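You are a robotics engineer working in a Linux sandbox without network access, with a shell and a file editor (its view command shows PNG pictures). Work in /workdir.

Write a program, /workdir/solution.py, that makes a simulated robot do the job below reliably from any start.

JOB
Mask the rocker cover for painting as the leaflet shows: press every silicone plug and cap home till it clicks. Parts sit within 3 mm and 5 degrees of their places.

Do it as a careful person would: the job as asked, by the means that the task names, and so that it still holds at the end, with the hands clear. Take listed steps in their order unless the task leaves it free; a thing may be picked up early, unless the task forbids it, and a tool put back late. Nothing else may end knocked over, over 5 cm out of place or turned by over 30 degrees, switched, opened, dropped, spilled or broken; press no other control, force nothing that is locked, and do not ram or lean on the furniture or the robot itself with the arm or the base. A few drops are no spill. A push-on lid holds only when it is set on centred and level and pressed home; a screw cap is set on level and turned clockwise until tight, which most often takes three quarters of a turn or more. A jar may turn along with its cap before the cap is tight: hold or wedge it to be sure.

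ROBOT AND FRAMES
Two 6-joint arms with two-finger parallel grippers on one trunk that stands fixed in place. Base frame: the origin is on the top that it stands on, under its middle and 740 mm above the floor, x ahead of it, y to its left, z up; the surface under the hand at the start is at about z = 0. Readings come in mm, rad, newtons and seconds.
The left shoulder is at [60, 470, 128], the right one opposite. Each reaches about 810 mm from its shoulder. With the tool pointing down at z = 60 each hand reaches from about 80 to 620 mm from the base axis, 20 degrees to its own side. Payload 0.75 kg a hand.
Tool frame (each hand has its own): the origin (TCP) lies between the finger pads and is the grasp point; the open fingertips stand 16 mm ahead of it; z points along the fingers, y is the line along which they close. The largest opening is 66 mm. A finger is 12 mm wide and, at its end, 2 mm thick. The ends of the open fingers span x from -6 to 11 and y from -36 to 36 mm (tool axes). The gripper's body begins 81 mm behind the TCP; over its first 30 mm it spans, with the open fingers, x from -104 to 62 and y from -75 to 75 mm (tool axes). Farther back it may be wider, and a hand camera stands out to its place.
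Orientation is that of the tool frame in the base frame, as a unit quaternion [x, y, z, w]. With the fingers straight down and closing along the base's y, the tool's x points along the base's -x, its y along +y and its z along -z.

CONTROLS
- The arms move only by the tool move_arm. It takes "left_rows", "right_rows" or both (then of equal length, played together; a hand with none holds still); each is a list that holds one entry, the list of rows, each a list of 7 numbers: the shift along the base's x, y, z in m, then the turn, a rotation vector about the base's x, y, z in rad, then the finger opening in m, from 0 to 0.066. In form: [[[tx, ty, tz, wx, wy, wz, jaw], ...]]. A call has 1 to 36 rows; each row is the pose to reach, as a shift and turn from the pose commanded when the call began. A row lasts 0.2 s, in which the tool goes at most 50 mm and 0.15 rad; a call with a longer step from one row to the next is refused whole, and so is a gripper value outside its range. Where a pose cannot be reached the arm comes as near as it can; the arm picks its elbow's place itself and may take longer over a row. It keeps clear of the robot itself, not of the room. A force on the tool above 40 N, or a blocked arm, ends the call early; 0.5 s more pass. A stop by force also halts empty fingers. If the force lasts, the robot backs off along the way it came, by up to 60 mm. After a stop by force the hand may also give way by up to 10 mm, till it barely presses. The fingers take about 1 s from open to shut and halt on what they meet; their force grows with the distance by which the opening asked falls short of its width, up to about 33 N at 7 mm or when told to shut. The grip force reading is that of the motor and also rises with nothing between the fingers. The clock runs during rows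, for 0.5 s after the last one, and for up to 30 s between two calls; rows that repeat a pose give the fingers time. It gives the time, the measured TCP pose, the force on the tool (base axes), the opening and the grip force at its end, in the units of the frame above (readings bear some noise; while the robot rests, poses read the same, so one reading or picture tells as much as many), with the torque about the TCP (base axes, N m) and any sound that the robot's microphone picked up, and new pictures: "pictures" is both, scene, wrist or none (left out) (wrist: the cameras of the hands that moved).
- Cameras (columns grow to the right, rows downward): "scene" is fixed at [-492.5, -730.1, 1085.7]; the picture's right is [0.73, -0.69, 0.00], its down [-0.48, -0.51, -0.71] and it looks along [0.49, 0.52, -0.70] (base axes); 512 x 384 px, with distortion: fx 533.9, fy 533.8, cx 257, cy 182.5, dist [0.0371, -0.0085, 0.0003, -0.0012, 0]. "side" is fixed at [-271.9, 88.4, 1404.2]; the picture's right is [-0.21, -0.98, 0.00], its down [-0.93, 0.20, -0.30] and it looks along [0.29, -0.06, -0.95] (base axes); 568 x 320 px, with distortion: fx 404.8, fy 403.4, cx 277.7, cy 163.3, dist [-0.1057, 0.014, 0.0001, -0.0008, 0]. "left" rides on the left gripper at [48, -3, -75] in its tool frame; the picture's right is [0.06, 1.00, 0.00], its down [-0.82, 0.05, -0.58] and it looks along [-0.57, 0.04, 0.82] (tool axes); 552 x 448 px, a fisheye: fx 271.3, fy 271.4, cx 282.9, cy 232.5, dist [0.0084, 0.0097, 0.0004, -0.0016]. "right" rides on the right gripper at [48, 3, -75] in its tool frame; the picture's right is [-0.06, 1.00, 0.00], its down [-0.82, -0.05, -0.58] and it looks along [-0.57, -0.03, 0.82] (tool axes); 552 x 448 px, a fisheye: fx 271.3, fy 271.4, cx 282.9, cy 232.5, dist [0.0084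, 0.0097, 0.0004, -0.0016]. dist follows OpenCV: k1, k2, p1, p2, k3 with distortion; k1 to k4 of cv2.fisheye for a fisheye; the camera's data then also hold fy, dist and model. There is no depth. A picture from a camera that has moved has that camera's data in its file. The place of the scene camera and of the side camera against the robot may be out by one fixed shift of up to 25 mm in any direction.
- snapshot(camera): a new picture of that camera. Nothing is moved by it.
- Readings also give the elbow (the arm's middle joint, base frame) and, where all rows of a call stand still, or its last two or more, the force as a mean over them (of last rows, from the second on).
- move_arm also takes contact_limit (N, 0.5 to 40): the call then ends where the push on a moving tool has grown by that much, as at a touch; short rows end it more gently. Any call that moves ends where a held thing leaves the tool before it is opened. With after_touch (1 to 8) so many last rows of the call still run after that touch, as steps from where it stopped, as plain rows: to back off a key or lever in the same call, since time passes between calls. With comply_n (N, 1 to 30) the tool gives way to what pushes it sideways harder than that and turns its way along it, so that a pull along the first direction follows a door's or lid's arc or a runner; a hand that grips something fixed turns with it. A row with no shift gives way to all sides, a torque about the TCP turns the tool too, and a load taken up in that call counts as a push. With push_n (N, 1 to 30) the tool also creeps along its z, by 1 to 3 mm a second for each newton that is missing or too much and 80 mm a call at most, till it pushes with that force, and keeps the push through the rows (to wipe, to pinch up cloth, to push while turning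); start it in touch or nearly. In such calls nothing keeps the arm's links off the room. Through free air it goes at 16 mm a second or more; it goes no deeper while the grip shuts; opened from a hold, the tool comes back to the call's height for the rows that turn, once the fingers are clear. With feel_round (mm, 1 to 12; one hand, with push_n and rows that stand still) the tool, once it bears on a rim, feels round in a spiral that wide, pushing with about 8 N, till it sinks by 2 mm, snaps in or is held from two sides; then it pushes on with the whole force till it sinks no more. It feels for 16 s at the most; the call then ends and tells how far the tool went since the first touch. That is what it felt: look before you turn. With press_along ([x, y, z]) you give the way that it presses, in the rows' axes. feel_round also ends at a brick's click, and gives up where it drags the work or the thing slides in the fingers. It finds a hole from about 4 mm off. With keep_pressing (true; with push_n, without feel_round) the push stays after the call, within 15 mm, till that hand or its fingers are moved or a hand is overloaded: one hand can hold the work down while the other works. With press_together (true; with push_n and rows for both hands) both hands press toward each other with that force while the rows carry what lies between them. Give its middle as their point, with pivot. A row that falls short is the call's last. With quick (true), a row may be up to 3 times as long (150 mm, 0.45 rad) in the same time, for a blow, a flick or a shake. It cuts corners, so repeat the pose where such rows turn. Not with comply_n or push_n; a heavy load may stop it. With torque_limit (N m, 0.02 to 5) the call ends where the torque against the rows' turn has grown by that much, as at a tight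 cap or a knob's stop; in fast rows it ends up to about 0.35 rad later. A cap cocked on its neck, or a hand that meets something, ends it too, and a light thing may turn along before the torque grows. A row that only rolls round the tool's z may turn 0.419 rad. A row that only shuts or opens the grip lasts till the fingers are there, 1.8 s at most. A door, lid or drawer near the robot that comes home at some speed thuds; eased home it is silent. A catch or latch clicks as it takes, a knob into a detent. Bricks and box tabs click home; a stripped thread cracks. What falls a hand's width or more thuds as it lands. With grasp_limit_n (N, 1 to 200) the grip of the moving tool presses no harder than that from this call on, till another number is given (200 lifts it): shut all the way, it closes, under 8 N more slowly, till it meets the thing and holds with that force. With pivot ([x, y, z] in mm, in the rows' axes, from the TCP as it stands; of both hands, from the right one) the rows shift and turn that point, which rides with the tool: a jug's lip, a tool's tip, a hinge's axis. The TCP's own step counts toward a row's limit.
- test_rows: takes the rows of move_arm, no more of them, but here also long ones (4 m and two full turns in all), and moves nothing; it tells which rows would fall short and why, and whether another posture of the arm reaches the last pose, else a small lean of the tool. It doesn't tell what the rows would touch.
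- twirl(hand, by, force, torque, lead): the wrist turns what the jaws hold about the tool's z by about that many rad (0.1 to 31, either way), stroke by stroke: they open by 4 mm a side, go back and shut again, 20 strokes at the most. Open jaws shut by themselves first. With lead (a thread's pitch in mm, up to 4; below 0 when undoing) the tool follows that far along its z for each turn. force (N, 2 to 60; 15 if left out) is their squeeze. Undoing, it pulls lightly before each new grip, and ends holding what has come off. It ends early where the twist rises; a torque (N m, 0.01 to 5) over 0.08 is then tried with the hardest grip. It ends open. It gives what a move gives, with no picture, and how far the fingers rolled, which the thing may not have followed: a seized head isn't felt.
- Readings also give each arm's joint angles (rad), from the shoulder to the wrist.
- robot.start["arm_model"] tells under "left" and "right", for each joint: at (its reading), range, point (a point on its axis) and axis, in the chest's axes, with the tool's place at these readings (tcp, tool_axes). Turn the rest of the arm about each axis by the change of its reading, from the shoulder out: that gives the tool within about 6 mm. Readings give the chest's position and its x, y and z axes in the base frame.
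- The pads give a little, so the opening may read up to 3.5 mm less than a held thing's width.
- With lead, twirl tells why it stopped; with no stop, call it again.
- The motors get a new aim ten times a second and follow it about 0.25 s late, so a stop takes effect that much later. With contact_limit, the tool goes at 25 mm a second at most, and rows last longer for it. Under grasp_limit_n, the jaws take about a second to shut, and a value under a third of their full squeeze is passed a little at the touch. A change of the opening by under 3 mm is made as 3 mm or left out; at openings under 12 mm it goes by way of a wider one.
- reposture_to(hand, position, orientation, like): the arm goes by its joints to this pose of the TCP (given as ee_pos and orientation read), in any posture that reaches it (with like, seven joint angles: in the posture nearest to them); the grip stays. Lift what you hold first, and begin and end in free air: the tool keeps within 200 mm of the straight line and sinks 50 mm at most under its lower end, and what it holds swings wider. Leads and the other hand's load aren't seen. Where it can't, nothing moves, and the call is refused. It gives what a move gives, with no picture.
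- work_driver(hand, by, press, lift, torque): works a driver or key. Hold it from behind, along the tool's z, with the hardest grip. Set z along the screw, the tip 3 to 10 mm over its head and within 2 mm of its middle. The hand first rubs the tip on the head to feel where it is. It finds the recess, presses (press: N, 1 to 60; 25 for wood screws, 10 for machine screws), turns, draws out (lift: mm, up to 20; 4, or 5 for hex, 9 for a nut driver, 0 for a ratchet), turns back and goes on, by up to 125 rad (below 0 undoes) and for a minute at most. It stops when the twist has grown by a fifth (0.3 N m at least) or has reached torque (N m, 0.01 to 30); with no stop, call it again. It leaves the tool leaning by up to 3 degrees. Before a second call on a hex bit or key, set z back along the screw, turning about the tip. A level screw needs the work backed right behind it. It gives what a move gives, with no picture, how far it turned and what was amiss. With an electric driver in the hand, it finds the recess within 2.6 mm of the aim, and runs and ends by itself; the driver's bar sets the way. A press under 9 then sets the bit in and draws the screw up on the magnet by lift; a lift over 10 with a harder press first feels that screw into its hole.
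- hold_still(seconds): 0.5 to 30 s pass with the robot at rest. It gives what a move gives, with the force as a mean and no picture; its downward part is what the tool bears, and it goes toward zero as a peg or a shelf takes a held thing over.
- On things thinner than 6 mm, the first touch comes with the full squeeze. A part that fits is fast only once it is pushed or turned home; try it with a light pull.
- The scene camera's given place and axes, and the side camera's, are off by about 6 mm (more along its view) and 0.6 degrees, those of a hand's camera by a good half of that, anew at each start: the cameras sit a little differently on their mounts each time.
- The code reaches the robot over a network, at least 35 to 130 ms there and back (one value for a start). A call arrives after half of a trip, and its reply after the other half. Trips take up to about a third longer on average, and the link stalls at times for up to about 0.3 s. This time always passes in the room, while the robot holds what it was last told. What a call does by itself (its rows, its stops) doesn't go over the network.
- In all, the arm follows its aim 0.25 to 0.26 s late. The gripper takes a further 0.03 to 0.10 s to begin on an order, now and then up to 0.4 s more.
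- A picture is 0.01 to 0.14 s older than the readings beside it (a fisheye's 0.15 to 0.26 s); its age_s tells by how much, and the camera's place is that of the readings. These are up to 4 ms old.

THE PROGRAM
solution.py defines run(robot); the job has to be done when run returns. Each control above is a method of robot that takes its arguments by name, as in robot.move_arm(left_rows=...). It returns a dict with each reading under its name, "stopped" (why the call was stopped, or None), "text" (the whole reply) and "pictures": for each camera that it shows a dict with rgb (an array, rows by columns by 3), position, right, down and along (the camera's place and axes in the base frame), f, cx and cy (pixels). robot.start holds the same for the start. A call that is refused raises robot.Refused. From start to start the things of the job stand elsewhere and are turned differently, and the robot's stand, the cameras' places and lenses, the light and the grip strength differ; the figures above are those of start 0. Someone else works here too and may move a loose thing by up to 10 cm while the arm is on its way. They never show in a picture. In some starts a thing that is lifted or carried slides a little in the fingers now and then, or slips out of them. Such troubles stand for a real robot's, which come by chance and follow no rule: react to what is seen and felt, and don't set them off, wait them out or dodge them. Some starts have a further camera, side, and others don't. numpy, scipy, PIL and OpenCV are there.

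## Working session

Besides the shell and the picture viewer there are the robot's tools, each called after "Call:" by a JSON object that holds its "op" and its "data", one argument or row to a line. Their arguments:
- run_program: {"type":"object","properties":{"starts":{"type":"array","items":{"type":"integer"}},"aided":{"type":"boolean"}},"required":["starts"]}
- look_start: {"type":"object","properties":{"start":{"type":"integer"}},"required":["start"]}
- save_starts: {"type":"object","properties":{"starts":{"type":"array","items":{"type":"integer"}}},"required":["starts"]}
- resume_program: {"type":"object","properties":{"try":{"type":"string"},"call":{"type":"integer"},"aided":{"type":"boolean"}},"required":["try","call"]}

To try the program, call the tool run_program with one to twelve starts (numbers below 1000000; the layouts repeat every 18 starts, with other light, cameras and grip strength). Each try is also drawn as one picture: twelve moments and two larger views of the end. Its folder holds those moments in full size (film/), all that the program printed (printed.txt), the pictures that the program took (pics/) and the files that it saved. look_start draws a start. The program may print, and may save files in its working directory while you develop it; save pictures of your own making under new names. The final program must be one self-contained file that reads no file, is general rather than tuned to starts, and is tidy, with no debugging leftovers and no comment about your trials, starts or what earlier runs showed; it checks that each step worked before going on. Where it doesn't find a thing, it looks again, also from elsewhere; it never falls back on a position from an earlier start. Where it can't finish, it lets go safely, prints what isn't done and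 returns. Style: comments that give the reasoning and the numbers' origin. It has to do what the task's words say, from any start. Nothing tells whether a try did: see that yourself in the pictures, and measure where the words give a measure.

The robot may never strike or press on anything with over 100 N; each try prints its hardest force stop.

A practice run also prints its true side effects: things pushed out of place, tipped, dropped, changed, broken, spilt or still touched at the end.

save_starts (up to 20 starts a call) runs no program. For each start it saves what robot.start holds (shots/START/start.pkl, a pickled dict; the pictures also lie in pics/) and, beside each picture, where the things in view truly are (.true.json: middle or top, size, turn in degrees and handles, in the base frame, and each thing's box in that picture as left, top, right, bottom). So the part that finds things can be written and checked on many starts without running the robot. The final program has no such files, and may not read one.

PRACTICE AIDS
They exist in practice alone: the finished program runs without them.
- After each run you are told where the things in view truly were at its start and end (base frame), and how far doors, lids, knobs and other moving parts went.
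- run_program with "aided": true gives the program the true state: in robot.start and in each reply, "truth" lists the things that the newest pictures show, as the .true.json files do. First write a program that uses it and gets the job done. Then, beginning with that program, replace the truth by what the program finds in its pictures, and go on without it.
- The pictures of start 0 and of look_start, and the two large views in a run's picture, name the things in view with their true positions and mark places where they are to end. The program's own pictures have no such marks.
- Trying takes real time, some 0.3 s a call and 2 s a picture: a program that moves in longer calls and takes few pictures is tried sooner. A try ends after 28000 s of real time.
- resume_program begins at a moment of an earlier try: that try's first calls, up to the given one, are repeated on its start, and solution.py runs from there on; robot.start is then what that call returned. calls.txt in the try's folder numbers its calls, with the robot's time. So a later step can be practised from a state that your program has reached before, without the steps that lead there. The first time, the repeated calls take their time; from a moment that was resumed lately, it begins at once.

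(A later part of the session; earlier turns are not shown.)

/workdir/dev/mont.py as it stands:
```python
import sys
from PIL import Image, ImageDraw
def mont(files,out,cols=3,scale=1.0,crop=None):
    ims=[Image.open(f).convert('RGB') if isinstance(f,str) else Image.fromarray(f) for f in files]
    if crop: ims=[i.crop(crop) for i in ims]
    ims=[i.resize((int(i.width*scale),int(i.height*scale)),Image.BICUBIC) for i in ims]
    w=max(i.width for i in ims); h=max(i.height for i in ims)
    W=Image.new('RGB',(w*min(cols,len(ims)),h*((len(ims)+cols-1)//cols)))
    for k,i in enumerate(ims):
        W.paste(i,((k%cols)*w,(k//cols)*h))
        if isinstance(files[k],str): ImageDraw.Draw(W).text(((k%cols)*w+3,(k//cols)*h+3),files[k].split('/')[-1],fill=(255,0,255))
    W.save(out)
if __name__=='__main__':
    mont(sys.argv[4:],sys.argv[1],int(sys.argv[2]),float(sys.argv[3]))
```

```bash
cd /workdir; cat src/f_world.py dev/xl.py dev/e12.py dev/lib.py dev/mk.sh
```

```text
# ---------------------------------------------------------------------------
# Room to move.  The cover and the boards slide at a few newtons, too little for
# a force stop, so every motion is checked against a map beforehand.
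# ---------------------------------------------------------------------------
# The hand behind the fingers as boxes in the tool frame, from side pictures and from
# the data sheet: camera (two), finger rail, bracket opposite the camera (two), wrist.
HAND_BOXES = (((20, -13, -98), (53, 13, -72)), ((20, -13, -98), (63, 13, -82)),
              ((-16, -76, -104), (16, 76, -75)),
              ((-106, -24, -140), (-20, 24, -97)), ((-85, -22, -97), (-60, 22, -87)),
              ((-35, -28, -225), (25, 28, -104)))
# A finger's cross-sections: z, then from x to x and from y to y (outward from its tip).
FINGER_SECTIONS = np.array([[17.5, -3.5, 7.5, 0, 2.2], [-35, -22, 18, 5, 25],
                            [-48, -27, 28, 6.5, 27], [-75, -22, 20, 6.5, 30]])
ARM_RADIUS = 30.0


def corners(low, high):
    return np.array(list(itertools.product(*zip(low, high))), float)


def box_surface(low, high, spacing):
    axes = [np.linspace(a, b, int(np.ceil((b - a) / spacing)) + 1) for a, b in zip(low, high)]
    grid = np.stack(np.meshgrid(*axes), -1).reshape(-1, 3)
    return grid[((grid == low) | (grid == high)).any(1)]


def finger_surface():
    """Points on one finger, dense at its tip, where the obstacles are small."""
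    points = []
    for z in (17.5, 15, 12, 8, 3, -3, -10, -18, -26, -35, -48, -62):
        x0, x1, y0, y1 = (np.interp(-z, -FINGER_SECTIONS[:, 0], c) for c in FINGER_SECTIONS.T[1:])
        ring = box_surface((x0, y0, z), (x1, y1, z), 2.8 + 0.15 * (17.5 - z))
        points.append(ring[np.isin(ring[:, 0], (x0, x1)) | np.isin(ring[:, 1], (y0, y1))])
    return np.concatenate(points)


HAND_POINTS = np.concatenate([box_surface(low, high, 15) for low, high in HAND_BOXES])
FINGER_POINTS = finger_surface()


def circle(centre, radius, count=16):
    a = np.arange(count) * 2 * np.pi / count
    return np.asarray(centre, float) + radius * np.c_[np.cos(a), np.sin(a), 0 * a]


def placed(points, R, p):
    """Points of the tool frame, for each of many poses."""
    return points @ np.swapaxes(R, -1, -2) + p[..., None, :]


class Terrain:
    """The height of whatever stands on the bench, on a grid of 1 mm.  What is clear
    on such a map is also clear all the way up, so the hands come and go from above."""
    CORNER, CELLS = np.array([-480, -700]), np.array([1000, 1400])

    def __init__(self, solids):
        height = np.zeros(self.CELLS[::-1], np.float32)
        for points in sorted(solids, key=lambda s: s[:, 2].max()):
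            outline = cv2.convexHull(np.round(points[:, :2] - self.CORNER).astype(np.int32))
            cv2.fillConvexPoly(height, outline, float(points[:, 2].max()))
        self.maps = {0: height}

    def height(self, points, margin=0):
        """The greatest height within `margin` mm of each point."""
        if margin not in self.maps:
            radius = min(margin, 4)
            disc = cv2.getStructuringElement(cv2.MORPH_ELLIPSE, (2 * radius + 1,) * 2)
            self.maps[margin] = cv2.dilate(self.maps[0], disc, iterations=margin // radius)
        cells = np.clip((points[..., :2] - self.CORNER + 0.5).astype(int), 0, self.CELLS - 1)
        return self.maps[margin][cells[..., 1], cells[..., 0]]

    def gap(self, points, margin):
        return (points[..., 2] - self.height(points, margin)).min(-1)

    def finger_gap(self, R, p, jaw, margin):
        return self.gap(placed(np.concatenate(both_fingers(FINGER_POINTS, jaw)), R, p), margin)

    def hand_gap(self, R, p):
        return self.gap(placed(HAND_POINTS, R, p), 12)

    def travel_gap(self, arm, th):
        """Room under the whole arm beyond what a quick move needs: it strays by up
        to 15 mm, and a held part stands out up to 30 mm from the fingertips."""
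        R, p = arm.calibration.tool(th)
        hand = np.concatenate([HAND_POINTS[::4], *both_fingers(FINGER_POINTS[::8], JAW_OPEN)])
        tips = placed(np.array([[x, y, 16.0] for x in (-8, 12) for y in (-25, 0, 25)]), R, p)
        t = np.linspace(0, 1, 8)[:, None]
        forearm = arm.calibration.elbow(th)[..., None, :] * t + (p - R[..., 2] * arm.linkage.hand)[..., None, :] * (1 - t)
        return np.minimum.reduce([self.gap(placed(hand, R, p), 28) - 15, self.gap(tips, 28) - 45,
                                  self.gap(forearm, 44) - ARM_RADIUS - 15])


def arm_solids(arm, th):
    """The hand and the links of an arm that is in the other's way."""
    R, p = arm.calibration.tool(th)
    fingers = np.concatenate(both_fingers(FINGER_POINTS, JAW_OPEN))
    solids = [placed(points, R, p) for points in [fingers] + [corners(*box) for box in HAND_BOXES]]
    joints = (p - R[:, 2] * arm.linkage.hand, arm.calibration.elbow(th), arm.calibration.shoulder())
    for a, b in zip(joints, joints[1:]):
        solids.append(np.r_[circle(a, ARM_RADIUS), circle(b, ARM_RADIUS)] + ARM_RADIUS * UP)
    return solids


def strain(arm, th):
    """How awkward postures are: 0 for easy ones, infinite for those that won't do.
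    Near a straight wrist or elbow, small errors of the aim swing the joints widely."""
    limits = arm.linkage.limits
    room = np.minimum(th - limits[:, 0], limits[:, 1] - th).min(-1) - 0.08
    wrist, elbow = th[..., 4] - 0.22, th[..., 2] - 0.5
    with np.errstate(invalid="ignore"):
        cost = sum(np.maximum(0, 1 - margin / 0.35) ** 2 for margin in (room, wrist, elbow))
        return np.where(np.minimum.reduce([room, wrist, elbow]) > 0, cost, np.inf)


def way_up(arm, terrain, R, p):
    """Joint angles from this pose straight up to where the arm may travel, or None."""
    th = arm.calibration.angles(R, p + np.arange(0, 200, 10.0)[:, None] * UP)
    reached = np.logical_and.accumulate(np.isfinite(strain(arm, th)))
    free = np.flatnonzero(terrain.travel_gap(arm, th[reached]) > 2) if reached[0] else []
    return th[:free[0] + 1] if len(free) else None


def route(arm, terrain, start, goal):
    """A clear path between two postures, straight in the joints or by way of a third."""
    t = np.linspace(0, 1, 20)[1:-1, None]
    least = min(0, terrain.travel_gap(arm, np.array([start, goal])).min() - 3)
    random = np.random.default_rng(0)
    for spread in (0, 0.1, 0.2, 0.3, 0.5, 0.5, 0.7):
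        noise = random.normal(0, spread, (60 if spread else 1, 6)) * [1, 1, 1, 0.7, 1, 1.5]
        vias = (start + goal) / 2 + noise - [0, spread, 0, 0, 0, 0]      # leaning back lifts the hand
        vias = vias[np.isfinite(strain(arm, vias))][:, None]
        if len(vias):
            paths = np.concatenate([start + t * (vias - start), vias, vias + t * (goal - vias)], 1)
            clear = paths[terrain.travel_gap(arm, paths).min(1) >= least]
            if len(clear):
                length = np.linalg.norm(np.diff(arm.linkage.pose(clear)[1], axis=1), axis=-1).sum(1)
                return np.array([clear[length.argmin(), len(t)], goal])
    return None
import pickle,time,os
np.set_printoptions(precision=2,suppress=True,linewidth=190)
LOG=[]
D=np.pi/180
def xsave(robot,**kw): pickle.dump(dict(start=robot.start,log=LOG,**kw),open('log.pkl','wb'))
def xview(A,filled=set(),search=False,add=True,tag=''):
    cal=A.calibration; pic=A.reply['pictures'][A.side]; v=View(pic,A.th,A.jaw)
    v.hide_fingers(cal.mount); v.R,v.p=R0,p0=cal.camera(v.th); v.tag=tag; v.side=A.side; v.truth=A.reply.get('truth'); v.mount=cal.camera_in_tool()
    ok=(not search) or search_cover(v)
    cov=track_cover(v,filled) if ok else None
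    if cov is not None:
        if add: cal.add(v.th,v.R,v.p,cov)
        print('view',tag,v.cover_fit,turn_between(v.R,R0)/D,v.p-p0)
    else: print('view',tag,'no cover',ok,getattr(v,'cover_fit',None))
    v.tracked=cov is not None
    s=v.smooth; del v.smooth; LOG.append(pickle.loads(pickle.dumps(v.__dict__))); v.smooth=s
    return v
def xmount(A):
    pic=A.robot.start['pictures'][A.side]; d=A.robot.start
    R=Rotation.from_quat(d[A.side+'_orientation']).as_matrix(); p=np.array(d[A.side+'_ee_pos'])
    Rc=Rotation.from_matrix(np.stack([pic['right'],pic['down'],pic['along']],1)).as_matrix()
    A.calibration.mount=fit_mount([View(pic,A.th,A.jaw)],R.T@Rc,R.T@(pic['position']-p))
def xgo(A,p,heading,lean,pic=False,tag='',straight=False,settle=0,**kw):
    R=hand_axes(heading*D,lean*D); p=np.array(p,float); th=A.calibration.angles(R,p)
    assert np.all((th>A.linkage.limits[:,0])&(th<A.linkage.limits[:,1])),th
    path=[th]
    if straight:
        R0,p0=A.pose(); t=np.linspace(0,1,8)[1:,None]
        path=A.calibration.angles(turn(t*turn_between(R,R0))@R0,p0+t*(p-p0))
    for k in range(settle+1):
        if pic and k==settle: kw['pictures']='wrist' if pic is True else pic
        A.follow(path if k==0 else [th],**kw); R1,p1=A.pose()
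        print(tag,A.side,'t',A.reply['t'],'to',p,'err',p1-p,turn_between(R1,R)/D,'dth',(A.th-th)*1e3,'F',A.force,'w',A.jaw,A.reply['stopped'],xsound(A))
def xsound(A):
    return [l for l in A.reply['text'].split('\n') if not (l.startswith(('t:','left_','right_','chest','truth')) or 'joints allow' in l)]
def xcal(A,cx,cy):
    s=1 if A.side=='left' else -1
    xmount(A); A.calibration.x[15:17]=np.array([-cx,-cy])/A.calibration.SPREAD[15:17]
    for k,(p,h,l) in enumerate((((0,100,140),-70,0),((0,60,130),-20,0),((0,70,130),-120,10),((0,0,130),-70,35),((-10,100,130),-90,-25),((0,110,110),20,-20))):
        xgo(A,np.array(p)*[1,s,1],h*s,l,pic=True,tag='cal'); xview(A,search=k<2)
    x=A.calibration.x*A.calibration.SPREAD; print('off',x[:6]/D,'flex',x[6:12]/D,'foot',x[12:15]/D,x[15:18])
def xtruth(A,name,near):
    T=[t for t in A.reply.get('truth',[]) if name in t['name']]
    if not T: return None
    t=min(T,key=lambda t:np.linalg.norm(np.array(t['centre'])-COVER-near)); return np.array(t['centre'])-COVER,t['yaw'],t['tilt']
def xjaw(A,w,n=2,**kw):
    A.jaw_aim=w; A.play([A.th]*n,**kw); print('jaw',w,A.jaw,A.reply[A.side+'_finger_force'],A.force,xsound(A))
def xload(robot,run):
    P=pickle.load(open(f'/workdir/runs/{run}/log.pkl','rb')); st=robot.start
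    st.setdefault('arm_model',P['start']['arm_model']); out=[]
    for s in ('left','right'):
        A=Arm(robot,s); lk=A.linkage; A.calibration.__dict__.update(P['cal'][s]); A.calibration.linkage=lk; out.append(A)
    return out
def xend(robot,L,R): xsave(robot,cal={A.side:A.calibration.__dict__|{'linkage':None} for A in (L,R)})
def xtip(p,heading,lean,off): return np.array(p)-hand_axes(heading*D,lean*D)@np.array(off,float)
XK=np.array([115,170,350,25,57,10.])
PAD=np.array([2,0,13.])
def xpick(A,name,c,heading,lean,up,back,opening):
    c=np.array(c,float)-COVER; g=c+back*np.array(up); A.jaw_aim=opening
    xgo(A,xtip(g+[0,0,70],heading,lean,PAD),heading,lean,settle=1,tag='above')
    xgo(A,xtip(g+[0,0,25],heading,lean,PAD),heading,lean,pic=True,settle=1,straight=True,tag='near',step=10); xview(A,add=False,tag='near')
    xgo(A,xtip(g,heading,lean,PAD),heading,lean,settle=1,straight=True,tag='at',step=5)
    xjaw(A,0,6,pictures='wrist'); xview(A,add=False,tag='shut'); print(xtruth(A,name,c))
    xgo(A,xtip(g+[0,0,110],heading,lean,PAD),heading,lean,pic=True,straight=True,tag='lift',step=15); xview(A,add=False,tag='lift')
    t=xtruth(A,name,c+[0,0,110]); R,p=A.pose(); print(t,'in hand',(t[0]-p)@R)
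    return (t[0]-p)@R
def xinsert(A,name,held,xy,heading,lean,z0,z1,forces,filled=set()):
    s=np.r_[xy,0.]
    xgo(A,xtip(s+[0,0,z0+40],heading,lean,held),heading,lean,pic=True,settle=1,tag='over'); xview(A,filled,tag='over'); print(xtruth(A,name,s+[0,0,z0+40]))
    xgo(A,xtip(s+[0,0,z0],heading,lean,held),heading,lean,pic=True,settle=2,straight=True,tag='over',step=8); xview(A,filled,add=False,tag='over'); print(xtruth(A,name,s+[0,0,z0]))
    xgo(A,xtip(s+[0,0,z1],heading,lean,held),heading,lean,pic=True,straight=True,tag='in',step=2); xview(A,filled,add=False,tag='in'); print(xtruth(A,name,s+[0,0,z1]))
    aim=th0=A.th.copy(); J=A.linkage.jacobian(A.th,held)
    for f in forces:
        a=th0+J[:3].T@[0,0,-f]/1000/XK
        A.play([aim+(a-aim)*k/3 for k in range(1,4)]+[a]*3,origin=aim,pictures='wrist'); aim=a; R,p=A.pose()
        print('press',f,A.reply.get(A.side+'_mean force'),p+R@held,xtruth(A,name,s+[0,0,z1]),xtruth(A,'rocker',s)[0],A.jaw,xsound(A))
        if 'snap' in A.reply['text'] or A.reply['stopped']: break
    if not A.reply['stopped']: A.play([(aim+A.th)/2,A.th,A.th],origin=aim)
    xjaw(A,min(66,A.jaw+16),4,pictures='wrist'); print(xtruth(A,name,s+[0,0,z1]))
    R,p=A.pose(); xgo(A,p+[0,0,60],heading,lean,straight=True,pic=True,tag='up',step=15); xview(A,filled,add=False,tag='done'); print(xtruth(A,name,s+[0,0,z1]))
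def xup(yaw,tilt): return np.array([np.sin(yaw*D)*np.sin(tilt*D),-np.cos(yaw*D)*np.sin(tilt*D),np.cos(tilt*D)])
def xhigh(A,p,heading,lean):
    R,q=A.pose(); t=np.linspace(0,1,5)[1:,None]; A.follow(A.calibration.angles(R,q+t*[0,0,max(1,170-q[2])]),hold=0)
    xgo(A,[p[0],p[1],170],heading,lean,tag='high')
def xtol(A,name,held,xy,heading,lean,z0,z1,offs,F=5):
    s=np.r_[xy,0.]
    xhigh(A,xtip(s,heading,lean,held),heading,lean)
    xgo(A,xtip(s+[0,0,z0+25],heading,lean,held),heading,lean,pic=True,settle=1,straight=True,tag='over'); xview(A,add=False,tag='over')
    for o in offs:
        s=np.r_[xy,0.]+np.r_[o,0]
        xgo(A,xtip(s+[0,0,z0],heading,lean,held),heading,lean,pic=True,settle=2,straight=True,tag='',step=8); t0=xtruth(A,name,s+[0,0,z0]); c0=xtruth(A,'rocker',s)[0]; xview(A,add=False,tag='tol')
        xgo(A,xtip(s+[0,0,z1],heading,lean,held),heading,lean,pic=True,straight=True,tag='',step=1.5)
        print('TOL',name,o,'before',t0[0]-c0*[1,1,0]-np.r_[xy,0],t0[2],'after',xtruth(A,name,s+[0,0,z1]),xtruth(A,'rocker',s)[0],A.force,A.jaw,xsound(A))
        if 'snap' in A.reply['text']: return
        R,p=A.pose(); xgo(A,p+[0,0,z0-z1+5],heading,lean,straight=True,step=4)
def solids0(arms,me):
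    S=[corners(-FLANGE*[1,1,0],FLANGE),corners([-80,-160,0],[80,160,70]),corners([-200,-450,0],[200,450,45])]
    for z in range(0,271,15): S.append(corners([100+0.7*z,-330,0],[420,330,z+15]))
    for A in arms: S+= [circle(A.calibration.shoulder()*[1,1,0]+[0,0,170],70)]
    mid=me.calibration.shoulder()*[1,1,0]-me.linkage.shoulder*[1,1,0]
    S+=[circle(mid+[0,0,600],45)]
    for A in arms:
        if A is not me: S+=arm_solids(A,A.th)
    return S
def aim_camera(A,target,heading,lean,distance,bearing=8):
    R=hand_axes(heading*D,lean*D); ray=np.array([-np.sin(bearing*D),0,np.cos(bearing*D)])
    return R,np.array(target,float)-R@(A.calibration.mount[1]+distance*ray)
def run(robot):
    L=Arm(robot,'left'); R=Arm(robot,'right'); COV={}
    try:
        for A,s in ((R,-1),(L,1)):
            xmount(A); xgo(A,[280,420*s,250],0,0,straight=True,hold=0)
        for A,s in ((L,1),(R,-1)):
            other=R if A is L else L
            for p,h,l in (([260,130,190],-70,0),([230,60,200],-20,0),([300,100,200],-90,10),([200,130,190],-90,0)):
                xgo(A,np.array(p)*[1,s,1],h*s,l,pic=True,tag='first'); v=xview(A,search=True,tag='first',add=False)
                if v.tracked and not A.calibration.sightings: A.calibration.add(v.th,v.R,v.p,track_cover(v,set()))
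            if A is L: R.calibration.x[15:17]=L.calibration.x[15:17]
            T=Terrain(solids0((L,R),A))
            poses=[(hand_axes(h*s*D,l*D),np.array(p)*[1,s,1.]) for p,h,l in (((0,100,140),-70,0),((-10,100,130),-90,-25),((0,70,130),-120,10),((0,0,130),-70,35),((0,60,130),-20,0),((0,110,120),20,-20))]
            poses+=[aim_camera(A,np.array(p)*[1,s,1],h*s,l,240) for p,h,l in (((90,290,0),0,0),((0,290,0),0,0),((-90,290,0),0,-10),((0,380,0),-80,0),((0,290,0),-80,0),((0,200,0),-80,0),((150,60,0),-10,25))]
            for k,(Rm,p) in enumerate(poses):
                th=A.calibration.angles(Rm,p); t0=time.time()
                way=route(A,T,A.th,th) if np.isfinite(strain(A,th)) else None
                print('pose',k,th,strain(A,th),T.travel_gap(A,th) if np.isfinite(th).all() else None,None if way is None else np.abs(way[0]-(A.th+th)/2).max(),'%.2f'%(time.time()-t0))
                if way is None: continue
                ok=A.follow(way,pictures='wrist')
                if not ok: print('NOT OK',xsound(A)); continue
                xview(A,search=len(A.calibration.sightings)<2,tag='cal' if k<6 else 'survey')
            th=A.linkage.angles(hand_axes(0,0),np.array([280,420.*s,250])); A.follow(route(A,T,A.th,th),hold=0)
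    finally:
        xend(robot,L,R)
import glob,pickle,sys
for _f in sorted(glob.glob('/workdir/src/[a-y]_*.py')): exec(compile(open(_f).read(),_f,'exec'))
np.set_printoptions(precision=2,suppress=True,linewidth=170)
from mont import mont
D=np.pi/180
def mkview(d):
    v=View.__new__(View); v.__dict__.update(d); v.smooth=cv2.GaussianBlur(v.rgb.astype(np.float32),(0,0),0.7); return v
def load(run):
    P=pickle.load(open(glob.glob(f'/workdir/runs/{run}*')[0]+'/log.pkl','rb')); return P,[mkview(d) for d in P['log']]
def crop(v,centre,half,k):
    c=np.round(centre).astype(int); M=np.float32([[k,0,k*(half-c[0])+(k-1)/2],[0,k,k*(half-c[1])+(k-1)/2]])
    return cv2.warpAffine(v.rgb,M,(2*half*k,2*half*k),flags=cv2.INTER_CUBIC),(lambda px:px*k+M[:,2])
def dots(im,px,col=(255,0,255),r=1):
    for p in np.reshape(px,(-1,2)):
        if np.abs(p).max()<1e4: cv2.circle(im,tuple(np.round(p*16).astype(int)),int(r*16),col,-1,cv2.LINE_AA,4)
def boxpts(lo,hi,n=12):
    c=np.array(list(itertools.product(*zip(lo,hi))),float); out=[]
    for a,b in itertools.combinations(range(8),2):
        if (c[a]!=c[b]).sum()==1: out.append(np.linspace(c[a],c[b],n))
    return np.concatenate(out)
#!/bin/bash
cd /workdir; cat src/[a-y]_*.py dev/xl.py dev/$1.py > solution.py
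```

```bash
cd /workdir; for s in 0 10; do echo == $s; cut -c1-260 runs/015_start$s/printed.txt | head -90; done
```

```text
== 0
 right t 1.8 to [ 280. -420.  250.] err [2.76 1.65 2.01] [-0.08 -0.17 -0.24] dth [  6.09   8.95 -13.51  -2.     1.97  10.09] F [7.8 0.9 3.9] w 65.9 None []
 left t 3.7 to [280. 420. 250.] err [ 0.62  1.08 -0.84] [-0.07  0.22  0.11] dth [ 7.04  3.24  0.36 -2.   -0.19  5.04] F [ 5.2 -2.3  3.1] w 65.9 None []
first left t 7.7 to [260. 130. 190.] err [-2.42 -1.   -6.72] [0.56 0.79 0.03] dth [-3.06 11.43  7.47 -7.   -3.49 -2.79] F [-0.3  0.9  0. ] w 65.9 None []
view first no cover False None
first left t 10.9 to [230.  60. 200.] err [ 2.19  0.51 -0.21] [ 1.16 -0.95 -0.38] dth [ -5.35  10.55 -14.74  23.    16.6    1.59] F [ 4.  -7.4  4.4] w 65.9 None []
view first (330, 370) [-0.2   0.06  0.27] [-169.85   10.37    1.2 ]
first left t 15.0 to [300. 100. 200.] err [-8.95 -6.68  2.75] [-0.91  2.25 -1.33] dth [ -5.67  34.05 -71.68 -42.39  57.27  -5.09] F [ 3.6 -7.1  9.3] w 65.1 None []
view first no cover False None
first left t 17.2 to [200. 130. 190.] err [ 8.57  8.94 -8.63] [1.07 0.07 1.12] dth [21.44  7.86 16.61 11.69 -9.84  1.9 ] F [-1.   0.3 -1.6] w 65.9 None []
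view first no cover False None
pose 0 [-1.29  0.16  1.67  0.    1.32 -0.06] 0.0 9.000008422003319 0.0 0.13
view cal (288, 332) [ 0.24 -0.34 -0.11] [-0.79  0.01 -0.65]
pose 1 [-1.36  0.44  1.34  0.09  1.78  0.22] 0.0017845879348577687 -2.8715824877436376 0.0 0.00
NOT OK ["left hand out of reach, approached as far as the arm can: row 5 (row 5: the arm would meet the robot's body; short by 4.0 mm and 0.105 rad)"]
pose 2 [-1.25  0.19  1.67 -0.14  1.17  0.9 ] 0.0 -2.8297364487972345 0.0 0.00
view cal (295, 340) [ 0.19  0.05 -0.1 ] [0.75 0.17 0.72]
pose 3 [-1.38  0.16  1.83  0.17  0.55 -0.28] 0.0023756680997276615 -4.978988473212922 0.10023982728439584 0.04
NOT OK ["left hand out of reach, approached as far as the arm can: row 4 (row 4: the arm would meet the robot's body; short by 5.0 mm and 0.052 rad)"]
pose 4 [-1.31  0.29  1.52 -0.    1.34 -0.96] 0.0 -0.9913203293317281 0.0 0.00
NOT OK ["left hand out of reach, approached as far as the arm can: row 3 (row 3: the arm would meet the robot's body; short by 1.0 mm and 0.122 rad)"]
pose 5 [-1.1   0.17  1.77 -0.37  1.27 -1.33] 0.0 -12.764835171712306 0.0 0.00
view cal (290, 321) [ 0.02 -0.15 -0.02] [-0.08 -0.02 -0.15]
pose 6 [-0.7  -0.2   2.02 -0.    1.32 -0.7 ] 0.0 22.940263289459466 0.0 0.00
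view survey no cover True (18, 34)
pose 7 [-0.96 -0.41  2.21 -0.    1.34 -0.96] 0.0 52.93785801070908 0.0 0.00
NOT OK ['the left upper arm leant on something, up to 38 N', 'hardest press of base, trunk or arm so far: 37 N', 'stops so far: 1', 'stopped in row 7 (left hand): the arm was blocked (upper arm on something outside); the commanded pose is now the measured one'
pose 8 [-1.07 -0.45  2.27 -0.16  1.41 -1.03] 0.0 45.956367522512664 0.0 0.00
NOT OK ['the left upper arm leant on something, up to 44 N', 'hardest press of base, trunk or arm so far: 41 N', 'stops so far: 2', 'stopped in row 3 (left hand): the arm was blocked (upper arm on something outside); the commanded pose is now the measured one'
pose 9 [-0.79 -0.64  2.36 -0.    1.42  0.61] 0.0 52.93633356596493 0.0 0.00
NOT OK ['the left upper arm leant on something, up to 47 N', 'hardest press of base, trunk or arm so far: 46 N', 'stops so far: 3', 'stopped in row 6 (left hand): the arm was blocked (upper arm on something outside); the commanded pose is now the measured one'
pose 10 [-1.06 -0.37  2.18 -0.    1.33  0.34] 0.0 52.93833444263876 0.0 0.00
view survey (298, 387) [0.05 0.09 0.08] [0.85 0.76 1.97]
pose 11 [-1.2  -0.1   1.92 -0.    1.32  0.2 ] 0.0 27.93874232809688 0.0 0.00
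view survey (312, 386) [-0.12 -0.04  0.11] [ 0.24 -0.06  0.79]
pose 12 [-1.25  0.22  1.6   0.42  1.14 -1.22] 0.0 17.79705240286694 0.0 0.00
view survey (35, 53) [ 0.17 -0.08 -0.08] [-0.39 -0.29 -0.47]
first right t 59.2 to [ 260. -130.  190.] err [  9.07 -13.02  19.44] [ 0.99 -2.47 -3.12] dth [-25.46 -37.94  -2.11 -16.    -3.55  27.27] F [ 8.9 -1.4 26.4] w 65.9 None ['hardest press of base, trunk or arm so far: 46 N', 'stops so far: 3']
view first no cover False None
first right t 62.4 to [230. -60. 200.] err [ 2.37 -1.94 12.7 ] [ 2.63 -1.68  3.91] dth [ -9.56 -51.61  49.56  10.   -51.54 -75.5 ] F [ -5.6 -20.4  17. ] w 66.2 None ['hardest press of base, trunk or arm so far: 46 N', 'stops so far: 3']
view first no cover False None
first right t 64.4 to [ 300. -100.  200.] err [-48.53  30.93  16.33] [ -4.03   3.62 -40.18] dth [139.17 -24.15 -20.43 -97.39  68.27 829.37] F [-11.9 -12.3  -9.6] w 65.9 stopped in row 7 (right hand): the force on the tool passed its limit at 40 N (the readings
view first no cover False None
first right t 67.3 to [ 200. -130.  190.] err [-1.4   1.98 -0.64] [ 0.64  1.21 -0.11] dth [-4.89  6.58 -7.62 23.    7.45 -3.09] F [4.9 6.5 1.2] w 65.9 None ['hardest press of base, trunk or arm so far: 46 N', 'stops so far: 4, the hardest at 40 N']
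view first no cover False None
pose 0 [ 1.28  0.09  1.75 -0.    1.3   0.05] 0.0 8.999999999999886 0.0 0.14
view cal (280, 322) [-0.02 -0.19 -0.19] [ 0.45 -0.55  0.94]
pose 1 [ 1.35  0.38  1.45 -0.09  1.74 -0.22] 0.0 -2.8818664441190123 0.0 0.00
NOT OK ["right hand out of reach, approached as far as the arm can: row 6 (row 6: the arm would meet the robot's body; short by 3.0 mm and 0.087 rad)", 'hardest press of base, trunk or arm so far: 46 N', 'stops so far: 4, the hardest at 40 N']
pose 2 [ 1.23  0.13  1.76  0.15  1.15 -0.92] 0.0 -2.8406983373347146 0.11542719602650586 0.04
NOT OK ["right hand out of reach, approached as far as the arm can: row 1 (row 1: the arm would meet the robot's body; short by 4.0 mm and 0.105 rad)", 'hardest press of base, trunk or arm so far: 46 N', 'stops so far: 4, the hardest at 40 N']
pose 3 [ 1.37  0.1   1.92 -0.17  0.53  0.27] 0.012815847234834093 -4.989346047462362 0.22708856621085938 0.05
NOT OK ["right hand out of reach, approached as far as the arm can: row 12 (row 12: the arm would meet the robot's body; short by 13.0 mm and 0.105 rad)", 'hardest press of base, trunk or arm so far: 46 N', 'stops so far: 4, the hardest at 40 N']
pose 4 [1.3  0.23 1.61 0.   1.31 0.95] 0.0 -0.9999954257174863 0.0 0.00
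view cal (267, 295) [-0.18  0.03 -0.24] [-1.15  1.04 -0.29]
pose 5 [1.08 0.1  1.85 0.37 1.25 1.3 ] 0.0 -12.765839136848285 0.0 0.00
view cal (270, 295) [ 0.37 -0.46 -0.06] [-1.26  0.25 -0.11]
pose 6 [ 0.65 -0.26  2.07  0.01  1.34  0.64] 0.0 42.666295880427356 0.0 0.00
view survey (34, 46) [-0.33 -0.23  0.14] [-0.49 -1.13  1.97]
pose 7 [ 0.92 -0.48  2.25  0.01  1.37  0.91] 0.0 57.666937973341334 0.0 0.00
view survey (144, 162) [-0.44  0.15  0.13] [0.27 0.31 0.75]
pose 8 [ 1.03 -0.53  2.32  0.16  1.45  1.  ] 0.0 51.35787903914911 0.0 0.00
view survey (93, 108) [-0.29 -0.13 -0.1 ] [-0.39 -0.75  0.22]
pose 9 [ 0.68 -0.7   2.39  0.01  1.46 -0.73] 0.0 57.66619856889483 0.0 0.00
view survey (315, 410) [0.21 0.18 0.02] [-0.   -1.09  0.25]
pose 10 [ 1.01 -0.44  2.23  0.01  1.36 -0.4 ] 0.0 57.66591373354851 0.0 0.00
view survey (344, 411) [-0.02  0.01  0.11] [-0.46  0.    0.13]
pose 11 [ 1.17 -0.17  1.99  0.01  1.33 -0.24] 0.0 32.66639903375295 0.0 0.00
view survey (329, 392) [0.09 0.04 0.11] [0.   0.1  0.42]
pose 12 [ 1.25  0.15  1.7  -0.42  1.11  1.22] 0.0 20.27442614222676 0.0 0.00
view survey (34, 48) [0.07 0.11 0.11] [-0.78  0.64  0.35]
== 10
 right t 3.2 to [ 280. -420.  250.] err [ 0.72 -0.29  7.68] [ 0.78 -0.39 -0.22] dth [-12.48  -1.82 -24.27  12.    16.49  -7.48] F [5.5 2.  5.4] w 66.1 None []
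 left t 5.7 to [280. 420. 250.] err [0.01 0.99 2.03] [-0.35  0.28 -0.04] dth [10.48  2.11 -8.37 -7.    9.67 10.48] F [ 4.8 -1.7  4.3] w 66.1 None []
first left t 9.5 to [260. 130. 190.] err [-0.65  2.3  -5.69] [0.52 0.64 0.02] dth [ 4.07  3.21 14.88 -5.   -4.68  4.34] F [ 0.9 -0.3  0.4] w 66.1 None []
view first no cover False None
first left t 12.7 to [230.  60. 200.] err [-0.66 -2.5  -1.27] [ 1.06 -1.06  0.14] dth [-14.26  15.32 -18.3   24.    13.39 -16.33] F [-0.9  1.6 -1.2] w 66.1 None []
view first (332, 369) [0.13 1.36 1.53] [-166.55   11.97    1.97]
first left t 16.8 to [300. 100. 200.] err [ 0.05 -0.56 -4.2 ] [ 0.04  2.66 -0.44] dth [  10.07   95.76 -168.72  -36.18  108.89  -10.73] F [ 7.2 -6.1  5.6] w 65.7 None []
view first no cover False None
first left t 19.1 to [200. 130. 190.] err [1.15 2.43 0.39] [ 0.3  -0.28 -0.13] dth [ 2.27 -3.6   4.33  7.1  -0.15  4.69] F [-3.6  3.5 -4.4] w 66.1 None []
view first no cover False None
pose 0 [-1.3   0.16  1.67  0.02  1.3  -0.06] 0.0 9.00003638707561 0.0 0.13
view cal (305, 343) [ 0.24 -0.15 -0.1 ] [-0.48  0.93  0.24]
pose 1 [-1.37  0.44  1.34  0.11  1.77  0.22] 5.516199948920023e-05 -2.8813653930491085 0.0 0.00
NOT OK ["left hand out of reach, approached as far as the arm can: row 3 (row 3: the arm would meet the robot's body; short by 4.0 mm and 0.087 rad)"]
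pose 2 [-1.26  0.19  1.68 -0.12  1.15  0.91] 0.0 -2.839774111941523 0.0 0.00
view cal (300, 339) [0.29 0.01 0.04] [ 0.55 -0.01  0.17]
pose 3 [-1.4   0.16  1.83  0.2   0.54 -0.28] 0.008058858838919223 -4.987831326894792 0.10023982728439573 0.06
NOT OK ["left hand out of reach, approached as far as the arm can: row 4 (row 4: the arm would meet the robot's body; short by 10.0 mm and 0.105 rad)"]
pose 4 [-1.33  0.29  1.52  0.02  1.32 -0.95] 0.0 -0.9989160896092244 0.0 0.00
NOT OK ["left hand out of reach, approached as far as the arm can: row 1 (row 1: the arm would meet the robot's body; short by 6.0 mm and 0.105 rad)"]
pose 5 [-1.12  0.16  1.77 -0.35  1.25 -1.32] 0.0 -12.770735607630968 0.2640592609285914 0.05
view cal (287, 310) [-0.16 -0.15 -0.1 ] [-0.77 -0.04  0.35]
pose 6 [-0.73 -0.21  2.03  0.02  1.31 -0.7 ] 0.0 39.512529479279266 0.0 0.00
view survey (26, 43) [-0.01 -0.33  0.24] [0.88 0.39 1.03]
pose 7 [-1.   -0.42  2.21  0.02  1.33 -0.97] 0.0 54.51369544525298 0.0 0.00
NOT OK ['the left upper arm leant on something, up to 53 N', 'hardest press of base, trunk or arm so far: 46 N', 'stops so far: 1', 'stopped in row 6 (left hand): the arm was blocked (upper arm on something outside); the commanded pose is now the measured one'
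pose 8 [-1.11 -0.46  2.27 -0.14  1.4  -1.05] 0.0 48.354410758904095 0.0 0.00
NOT OK ['the left upper arm leant on something, up to 41 N', 'hardest press of base, trunk or arm so far: 46 N', 'stops so far: 2', 'stopped in row 3 (left hand): the arm was blocked (upper arm on something outside); the commanded pose is now the measured one'
pose 9 [-0.8  -0.65  2.37  0.02  1.41  0.62] 0.0 54.513795164112196 0.0 0.00
NOT OK ['the left upper arm leant on something, up to 44 N', 'hardest press of base, trunk or arm so far: 46 N', 'stops so far: 3', 'stopped in row 6 (left hand): the arm was blocked (upper arm on something outside); the commanded pose is now the measured one'
pose 10 [-1.07 -0.38  2.19  0.02  1.32  0.35] 0.0 54.51372532054711 0.0 0.00
view survey (336, 405) [0.03 0.03 0.1 ] [ 1.38 -0.04  0.21]
pose 11 [-1.21 -0.11  1.93  0.02  1.31  0.21] 0.0 29.513202078858484 0.0 0.00
view survey (340, 388) [ 0.12 -0.04  0.07] [ 0.11  0.13 -0.06]
pose 12 [-1.28  0.22  1.61  0.44  1.13 -1.23] 0.0 17.167549143134465 0.0 0.00
view survey (38, 54) [ 0.03  0.02 -0.12] [-0.45 -0.36  0.56]
first right t 59.8 to [ 260. -130.  190.] err [ -4.7  -33.53  11.52] [-0.63  0.85 -7.25] dth [-47.15 -92.22 112.07   2.    -1.44  79.58] F [12.2 13.1  6.5] w 65.7 stopped in row 14 (right hand): the force on the tool passed its limit at 40 N (the readings are 
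view first no cover False None
first right t 62.8 to [230. -60. 200.] err [ 0.26 -4.35  4.13] [-1.59 -0.88 -0.8 ] dth [  5.53   2.35 -18.26 -31.    27.31  10.6 ] F [-12.8 -15.1  -8.4] w 66.1 None ['hardest press of base, trunk or arm so far: 46 N', 'stops so far: 4, the hardest at 40 N']
view first no cover False None
first right t 66.8 to [ 300. -100.  200.] err [-0.06 -2.27  8.93] [0.92 1.18 0.1 ] dth [-12.87  16.24 -58.18  28.31  48.8   -0.1 ] F [-9.6 -6.7 -0.6] w 65.7 None ['hardest press of base, trunk or arm so far: 46 N', 'stops so far: 4, the hardest at 40 N']
view first no cover False None
first right t 68.8 to [ 200. -130.  190.] err [ -0.33  -0.4  -10.82] [-0.94  1.04  0.07] dth [-0.95 17.23  9.97  2.   -2.79 -2.16] F [5.9 6.3 2.6] w 66.1 None ['hardest press of base, trunk or arm so far: 46 N', 'stops so far: 4, the hardest at 40 N']
view first no cover False None
pose 0 [ 1.27  0.1   1.74 -0.    1.3   0.05] 0.0 8.999999999999943 0.0 0.12
view cal (289, 379) [0.84 1.93 3.37] [ 6.3  -3.06  2.5 ]
pose 1 [ 1.35  0.4   1.42 -0.1   1.76 -0.15] 0.0 -2.881866878054481 0.0 0.00
NOT OK ["right hand out of reach, approached as far as the arm can: row 6 (row 6: the arm would meet the robot's body; short by 3.0 mm and 0.087 rad)", 'hardest press of base, trunk or arm so far: 46 N', 'stops so far: 4, the hardest at 40 N']
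pose 2 [ 1.25  0.13  1.75  0.1   1.14 -0.83] 0.0 -2.8407117818832006 0.11542719602650586 0.04
NOT OK ["right hand out of reach, approached as far as the arm can: row 1 (row 1: the arm would meet the robot's body; short by 5.0 mm and 0.105 rad)", 'hardest press of base, trunk or arm so far: 46 N', 'stops so far: 4, the hardest at 40 N']
pose 3 [ 1.39  0.12  1.89 -0.3   0.55  0.42] 0.0019281415544055442 -4.98937385003299 0.22708856621085943 0.06
NOT OK ["right hand out of reach, approached as far as the arm can: row 11 (row 11: the arm would meet the robot's body; short by 9.0 mm and 0.07 rad)", 'hardest press of base, trunk or arm so far: 46 N', 'stops so far: 4, the hardest at 40 N']
pose 4 [ 1.31  0.24  1.59 -0.04  1.31  1.03] 0.0 -1.0000016636855094 0.0 0.00
view cal (255, 290) [-0.07  0.16 -0.1 ] [ 3.13  1.23 -0.25]
pose 5 [1.1  0.11 1.85 0.33 1.25 1.39] 0.0 -12.768588747867227 0.0 0.00
view cal (256, 294) [ 0.31 -0.15 -0.3 ] [-1.54 -0.77 -0.38]
pose 6 [ 0.7  -0.26  2.07 -0.04  1.34  0.76] 0.0 42.09984605884719 0.0 0.00
view survey (36, 52) [-0.37 -0.09  0.08] [-0.61 -1.34  1.56]
pose 7 [ 0.98 -0.47  2.25 -0.04  1.37  1.04] 0.0 57.097271777935646 0.0 0.00
view survey (127, 162) [-0.21  0.18  0.13] [-0.02  0.03 -0.21]
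pose 8 [ 1.09 -0.52  2.3   0.12  1.44  1.13] 0.0 51.52605532341647 0.0 0.00
view survey (59, 71) [-0.11 -0.28 -0.12] [-0.5 -0.3  0.3]
pose 9 [ 0.71 -0.72  2.39 -0.04  1.47 -0.62] 0.0 40.097015272070564 0.0 0.00
view survey no cover True (204, 410)
pose 10 [ 1.04 -0.45  2.23 -0.04  1.36 -0.29] 0.0 57.09715029345284 0.0 0.00
view survey (240, 412) [-0.1   0.08 -0.04] [-0.17 -0.69  0.72]
pose 11 [ 1.2  -0.18  1.99 -0.04  1.33 -0.13] 0.0 32.09754317581891 0.0 0.00
view survey (290, 403) [-0.12  0.18 -0.09] [ 0.5  -0.31 -0.1 ]
pose 12 [ 1.28  0.17  1.69 -0.47  1.12  1.33] 0.0 17.98287048375704 0.0 0.00
view survey (35, 50) [-0.12  0.07 -0.  ] [-1.18  0.38 -0.  ]
```

View /workdir/start0/pics/000_scene.png

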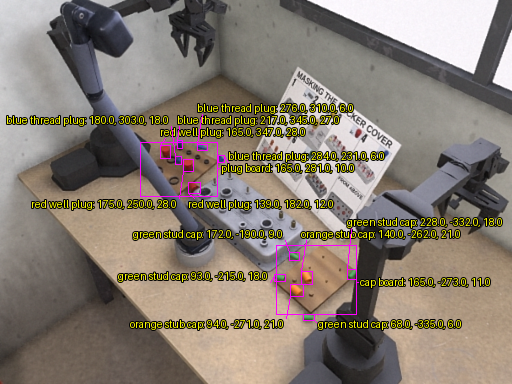

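```bash
cd /workdir; ls runs/015_start0 runs/015_start0/film shots/0 shots/0/pics; cat dev/mont.py dev/s1.py dev/s2.py
```

```text
runs/015_start0:
calls.txt
film
film.png
log.pkl
pics
printed.txt
solution.py

runs/015_start0/film:
00_0s.png
01_15s.png
02_20s.png
03_33s.png
04_39s.png
05_52s.png
06_59s.png
07_70s.png
08_76s.png
09_88s.png
10_94s.png
11_106s.png

shots/0:
pics
start.pkl

shots/0/pics:
000_left.json
000_left.png
000_left.true.json
000_right.json
000_right.png
000_right.true.json
000_scene.json
000_scene.png
000_scene.true.json
000_side.json
000_side.png
000_side.true.json
import sys
from PIL import Image, ImageDraw
def mont(files,out,cols=3,scale=1.0,crop=None):
    ims=[Image.open(f).convert('RGB') if isinstance(f,str) else Image.fromarray(f) for f in files]
    if crop: ims=[i.crop(crop) for i in ims]
    ims=[i.resize((int(i.width*scale),int(i.height*scale)),Image.BICUBIC) for i in ims]
    w=max(i.width for i in ims); h=max(i.height for i in ims)
    W=Image.new('RGB',(w*min(cols,len(ims)),h*((len(ims)+cols-1)//cols)))
    for k,i in enumerate(ims):
        W.paste(i,((k%cols)*w,(k//cols)*h))
        if isinstance(files[k],str): ImageDraw.Draw(W).text(((k%cols)*w+3,(k//cols)*h+3),files[k].split('/')[-1],fill=(255,0,255))
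    W.save(out)
if __name__=='__main__':
    mont(sys.argv[4:],sys.argv[1],int(sys.argv[2]),float(sys.argv[3]))
from lib import *
import json
for s in range(18):
    st=pickle.load(open(f'../shots/{s}/start.pkl','rb'))
    T={}
    for f in glob.glob(f'../shots/{s}/pics/*.true.json'):
        j=json.load(open(f))
        for t in (j if isinstance(j,list) else j.get('things',j)): T[t['name']]=t
    c=np.array(T['rocker cover']['centre']) if 'rocker cover' in T else np.zeros(3); l=T.get('masking leaflet')
    print(s,st['left_ee_pos'],st['right_ee_pos'],np.round(st['left_orientation'],1),np.round(st['right_orientation'],1),st['left_grip_width'],c[:2],(np.array(l['centre'])-c)[:2] if l else None,l['yaw'] if l else '',list(st['pictures']))
from lib import *
import json
im=np.full((1000,700,3),255,np.uint8); col=dict(yellow=(220,200,0),red=(255,0,0),blue=(0,0,255),orange=(255,128,0),green=(0,160,0))
TR={}
for s in range(18):
    T={}
    for f in glob.glob(f'../shots/{s}/pics/*.true.json'):
        j=json.load(open(f))
        for t in (j if isinstance(j,list) else j.get('things',j)): T[(t['name'],tuple(t['centre']))]=t
    TR[s]=list(T.values())
    c=[np.array(t['centre']) for t in T.values() if t['name']=='rocker cover']
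    if not c: continue
    for t in T.values():
        k=t['name'].split()[0]
        if k in col:
            p=np.array(t['centre'])-c[0]; cv2.circle(im,(int(350+p[0]),int(500-p[1])),4,col[k],-1)
            if t['tilt'] not in range(78,93) and t['tilt']>3: cv2.putText(im,str(t['tilt']),(int(355+p[0]),int(500-p[1])),0,0.35,(0,0,0))
cv2.rectangle(im,(350-86,330),(350+86,670),(0,0,0))
for x in (-200,200): cv2.line(im,(350+x,0),(350+x,1000),(200,200,200))
for y in (-400,400): cv2.line(im,(0,500+y),(700,500+y),(200,200,200))
mont([np.rot90(im).copy()],'../v/a.png',1); pickle.dump(TR,open('truth.pkl','wb'))
```

```bash
cd /workdir; python dev/mont.py v/a.png 3 1.0 runs/015_start0/film/0[3-8]*.png; cat runs/015_start0/calls.txt | cut -c1-200 | head -50
```

```text
1 1.8 s move_arm
2 3.7 s move_arm
3 7.7 s move_arm
4 10.9 s move_arm
5 15.0 s move_arm
6 17.2 s move_arm
7 20.4 s move_arm
8 22.3 s move_arm
9 25.3 s move_arm
10 27.0 s move_arm
11 28.3 s move_arm
12 33.0 s move_arm
13 34.4 s move_arm
14 37.4 s move_arm
15 39.3 s move_arm
16 40.4 s move_arm
17 42.2 s move_arm
18 45.5 s move_arm
19 47.5 s move_arm
20 51.7 s move_arm
21 55.3 s move_arm
22 59.2 s move_arm
23 62.4 s move_arm
24 64.4 s move_arm
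25 67.3 s move_arm
26 70.4 s move_arm
27 72.5 s move_arm
28 73.4 s move_arm
29 76.5 s move_arm
30 79.5 s move_arm
31 82.5 s move_arm
32 85.5 s move_arm
33 87.7 s move_arm
34 89.7 s move_arm
35 94.1 s move_arm
36 96.3 s move_arm
37 98.3 s move_arm
38 102.5 s move_arm
39 106.0 s move_arm
```

View /workdir/v/a.png

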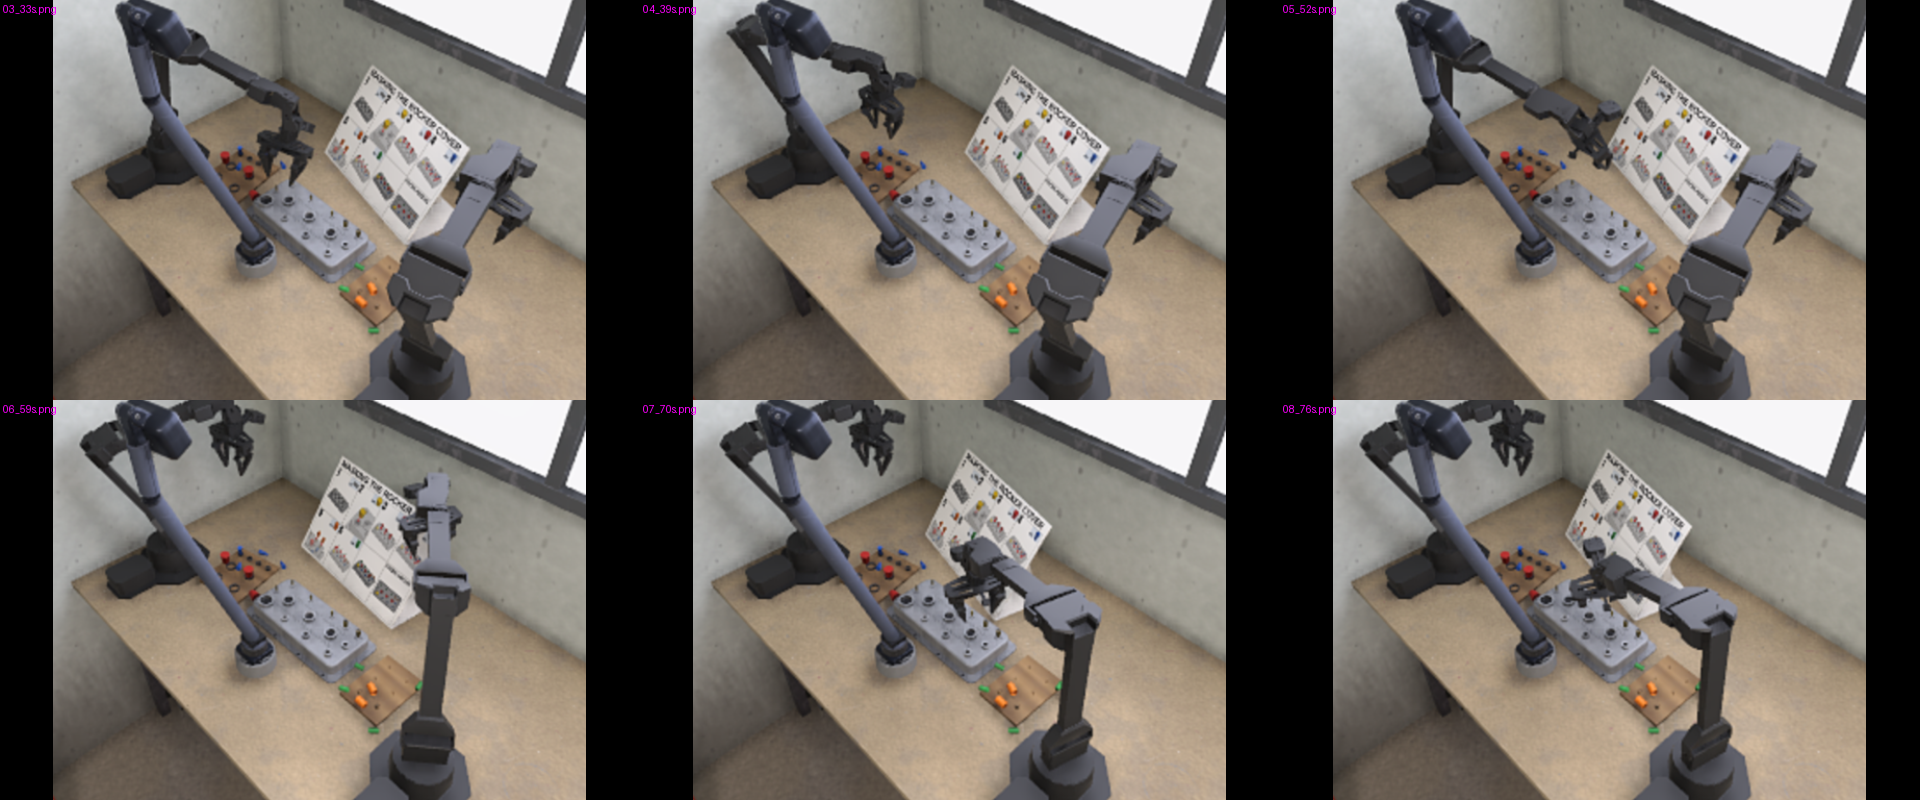

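```bash
cd /workdir; python dev/mont.py v/a.png 5 0.78 $(for i in $(seq 0 17); do echo shots/$i/pics/000_scene.png; done)
```

```text
(no output)
```

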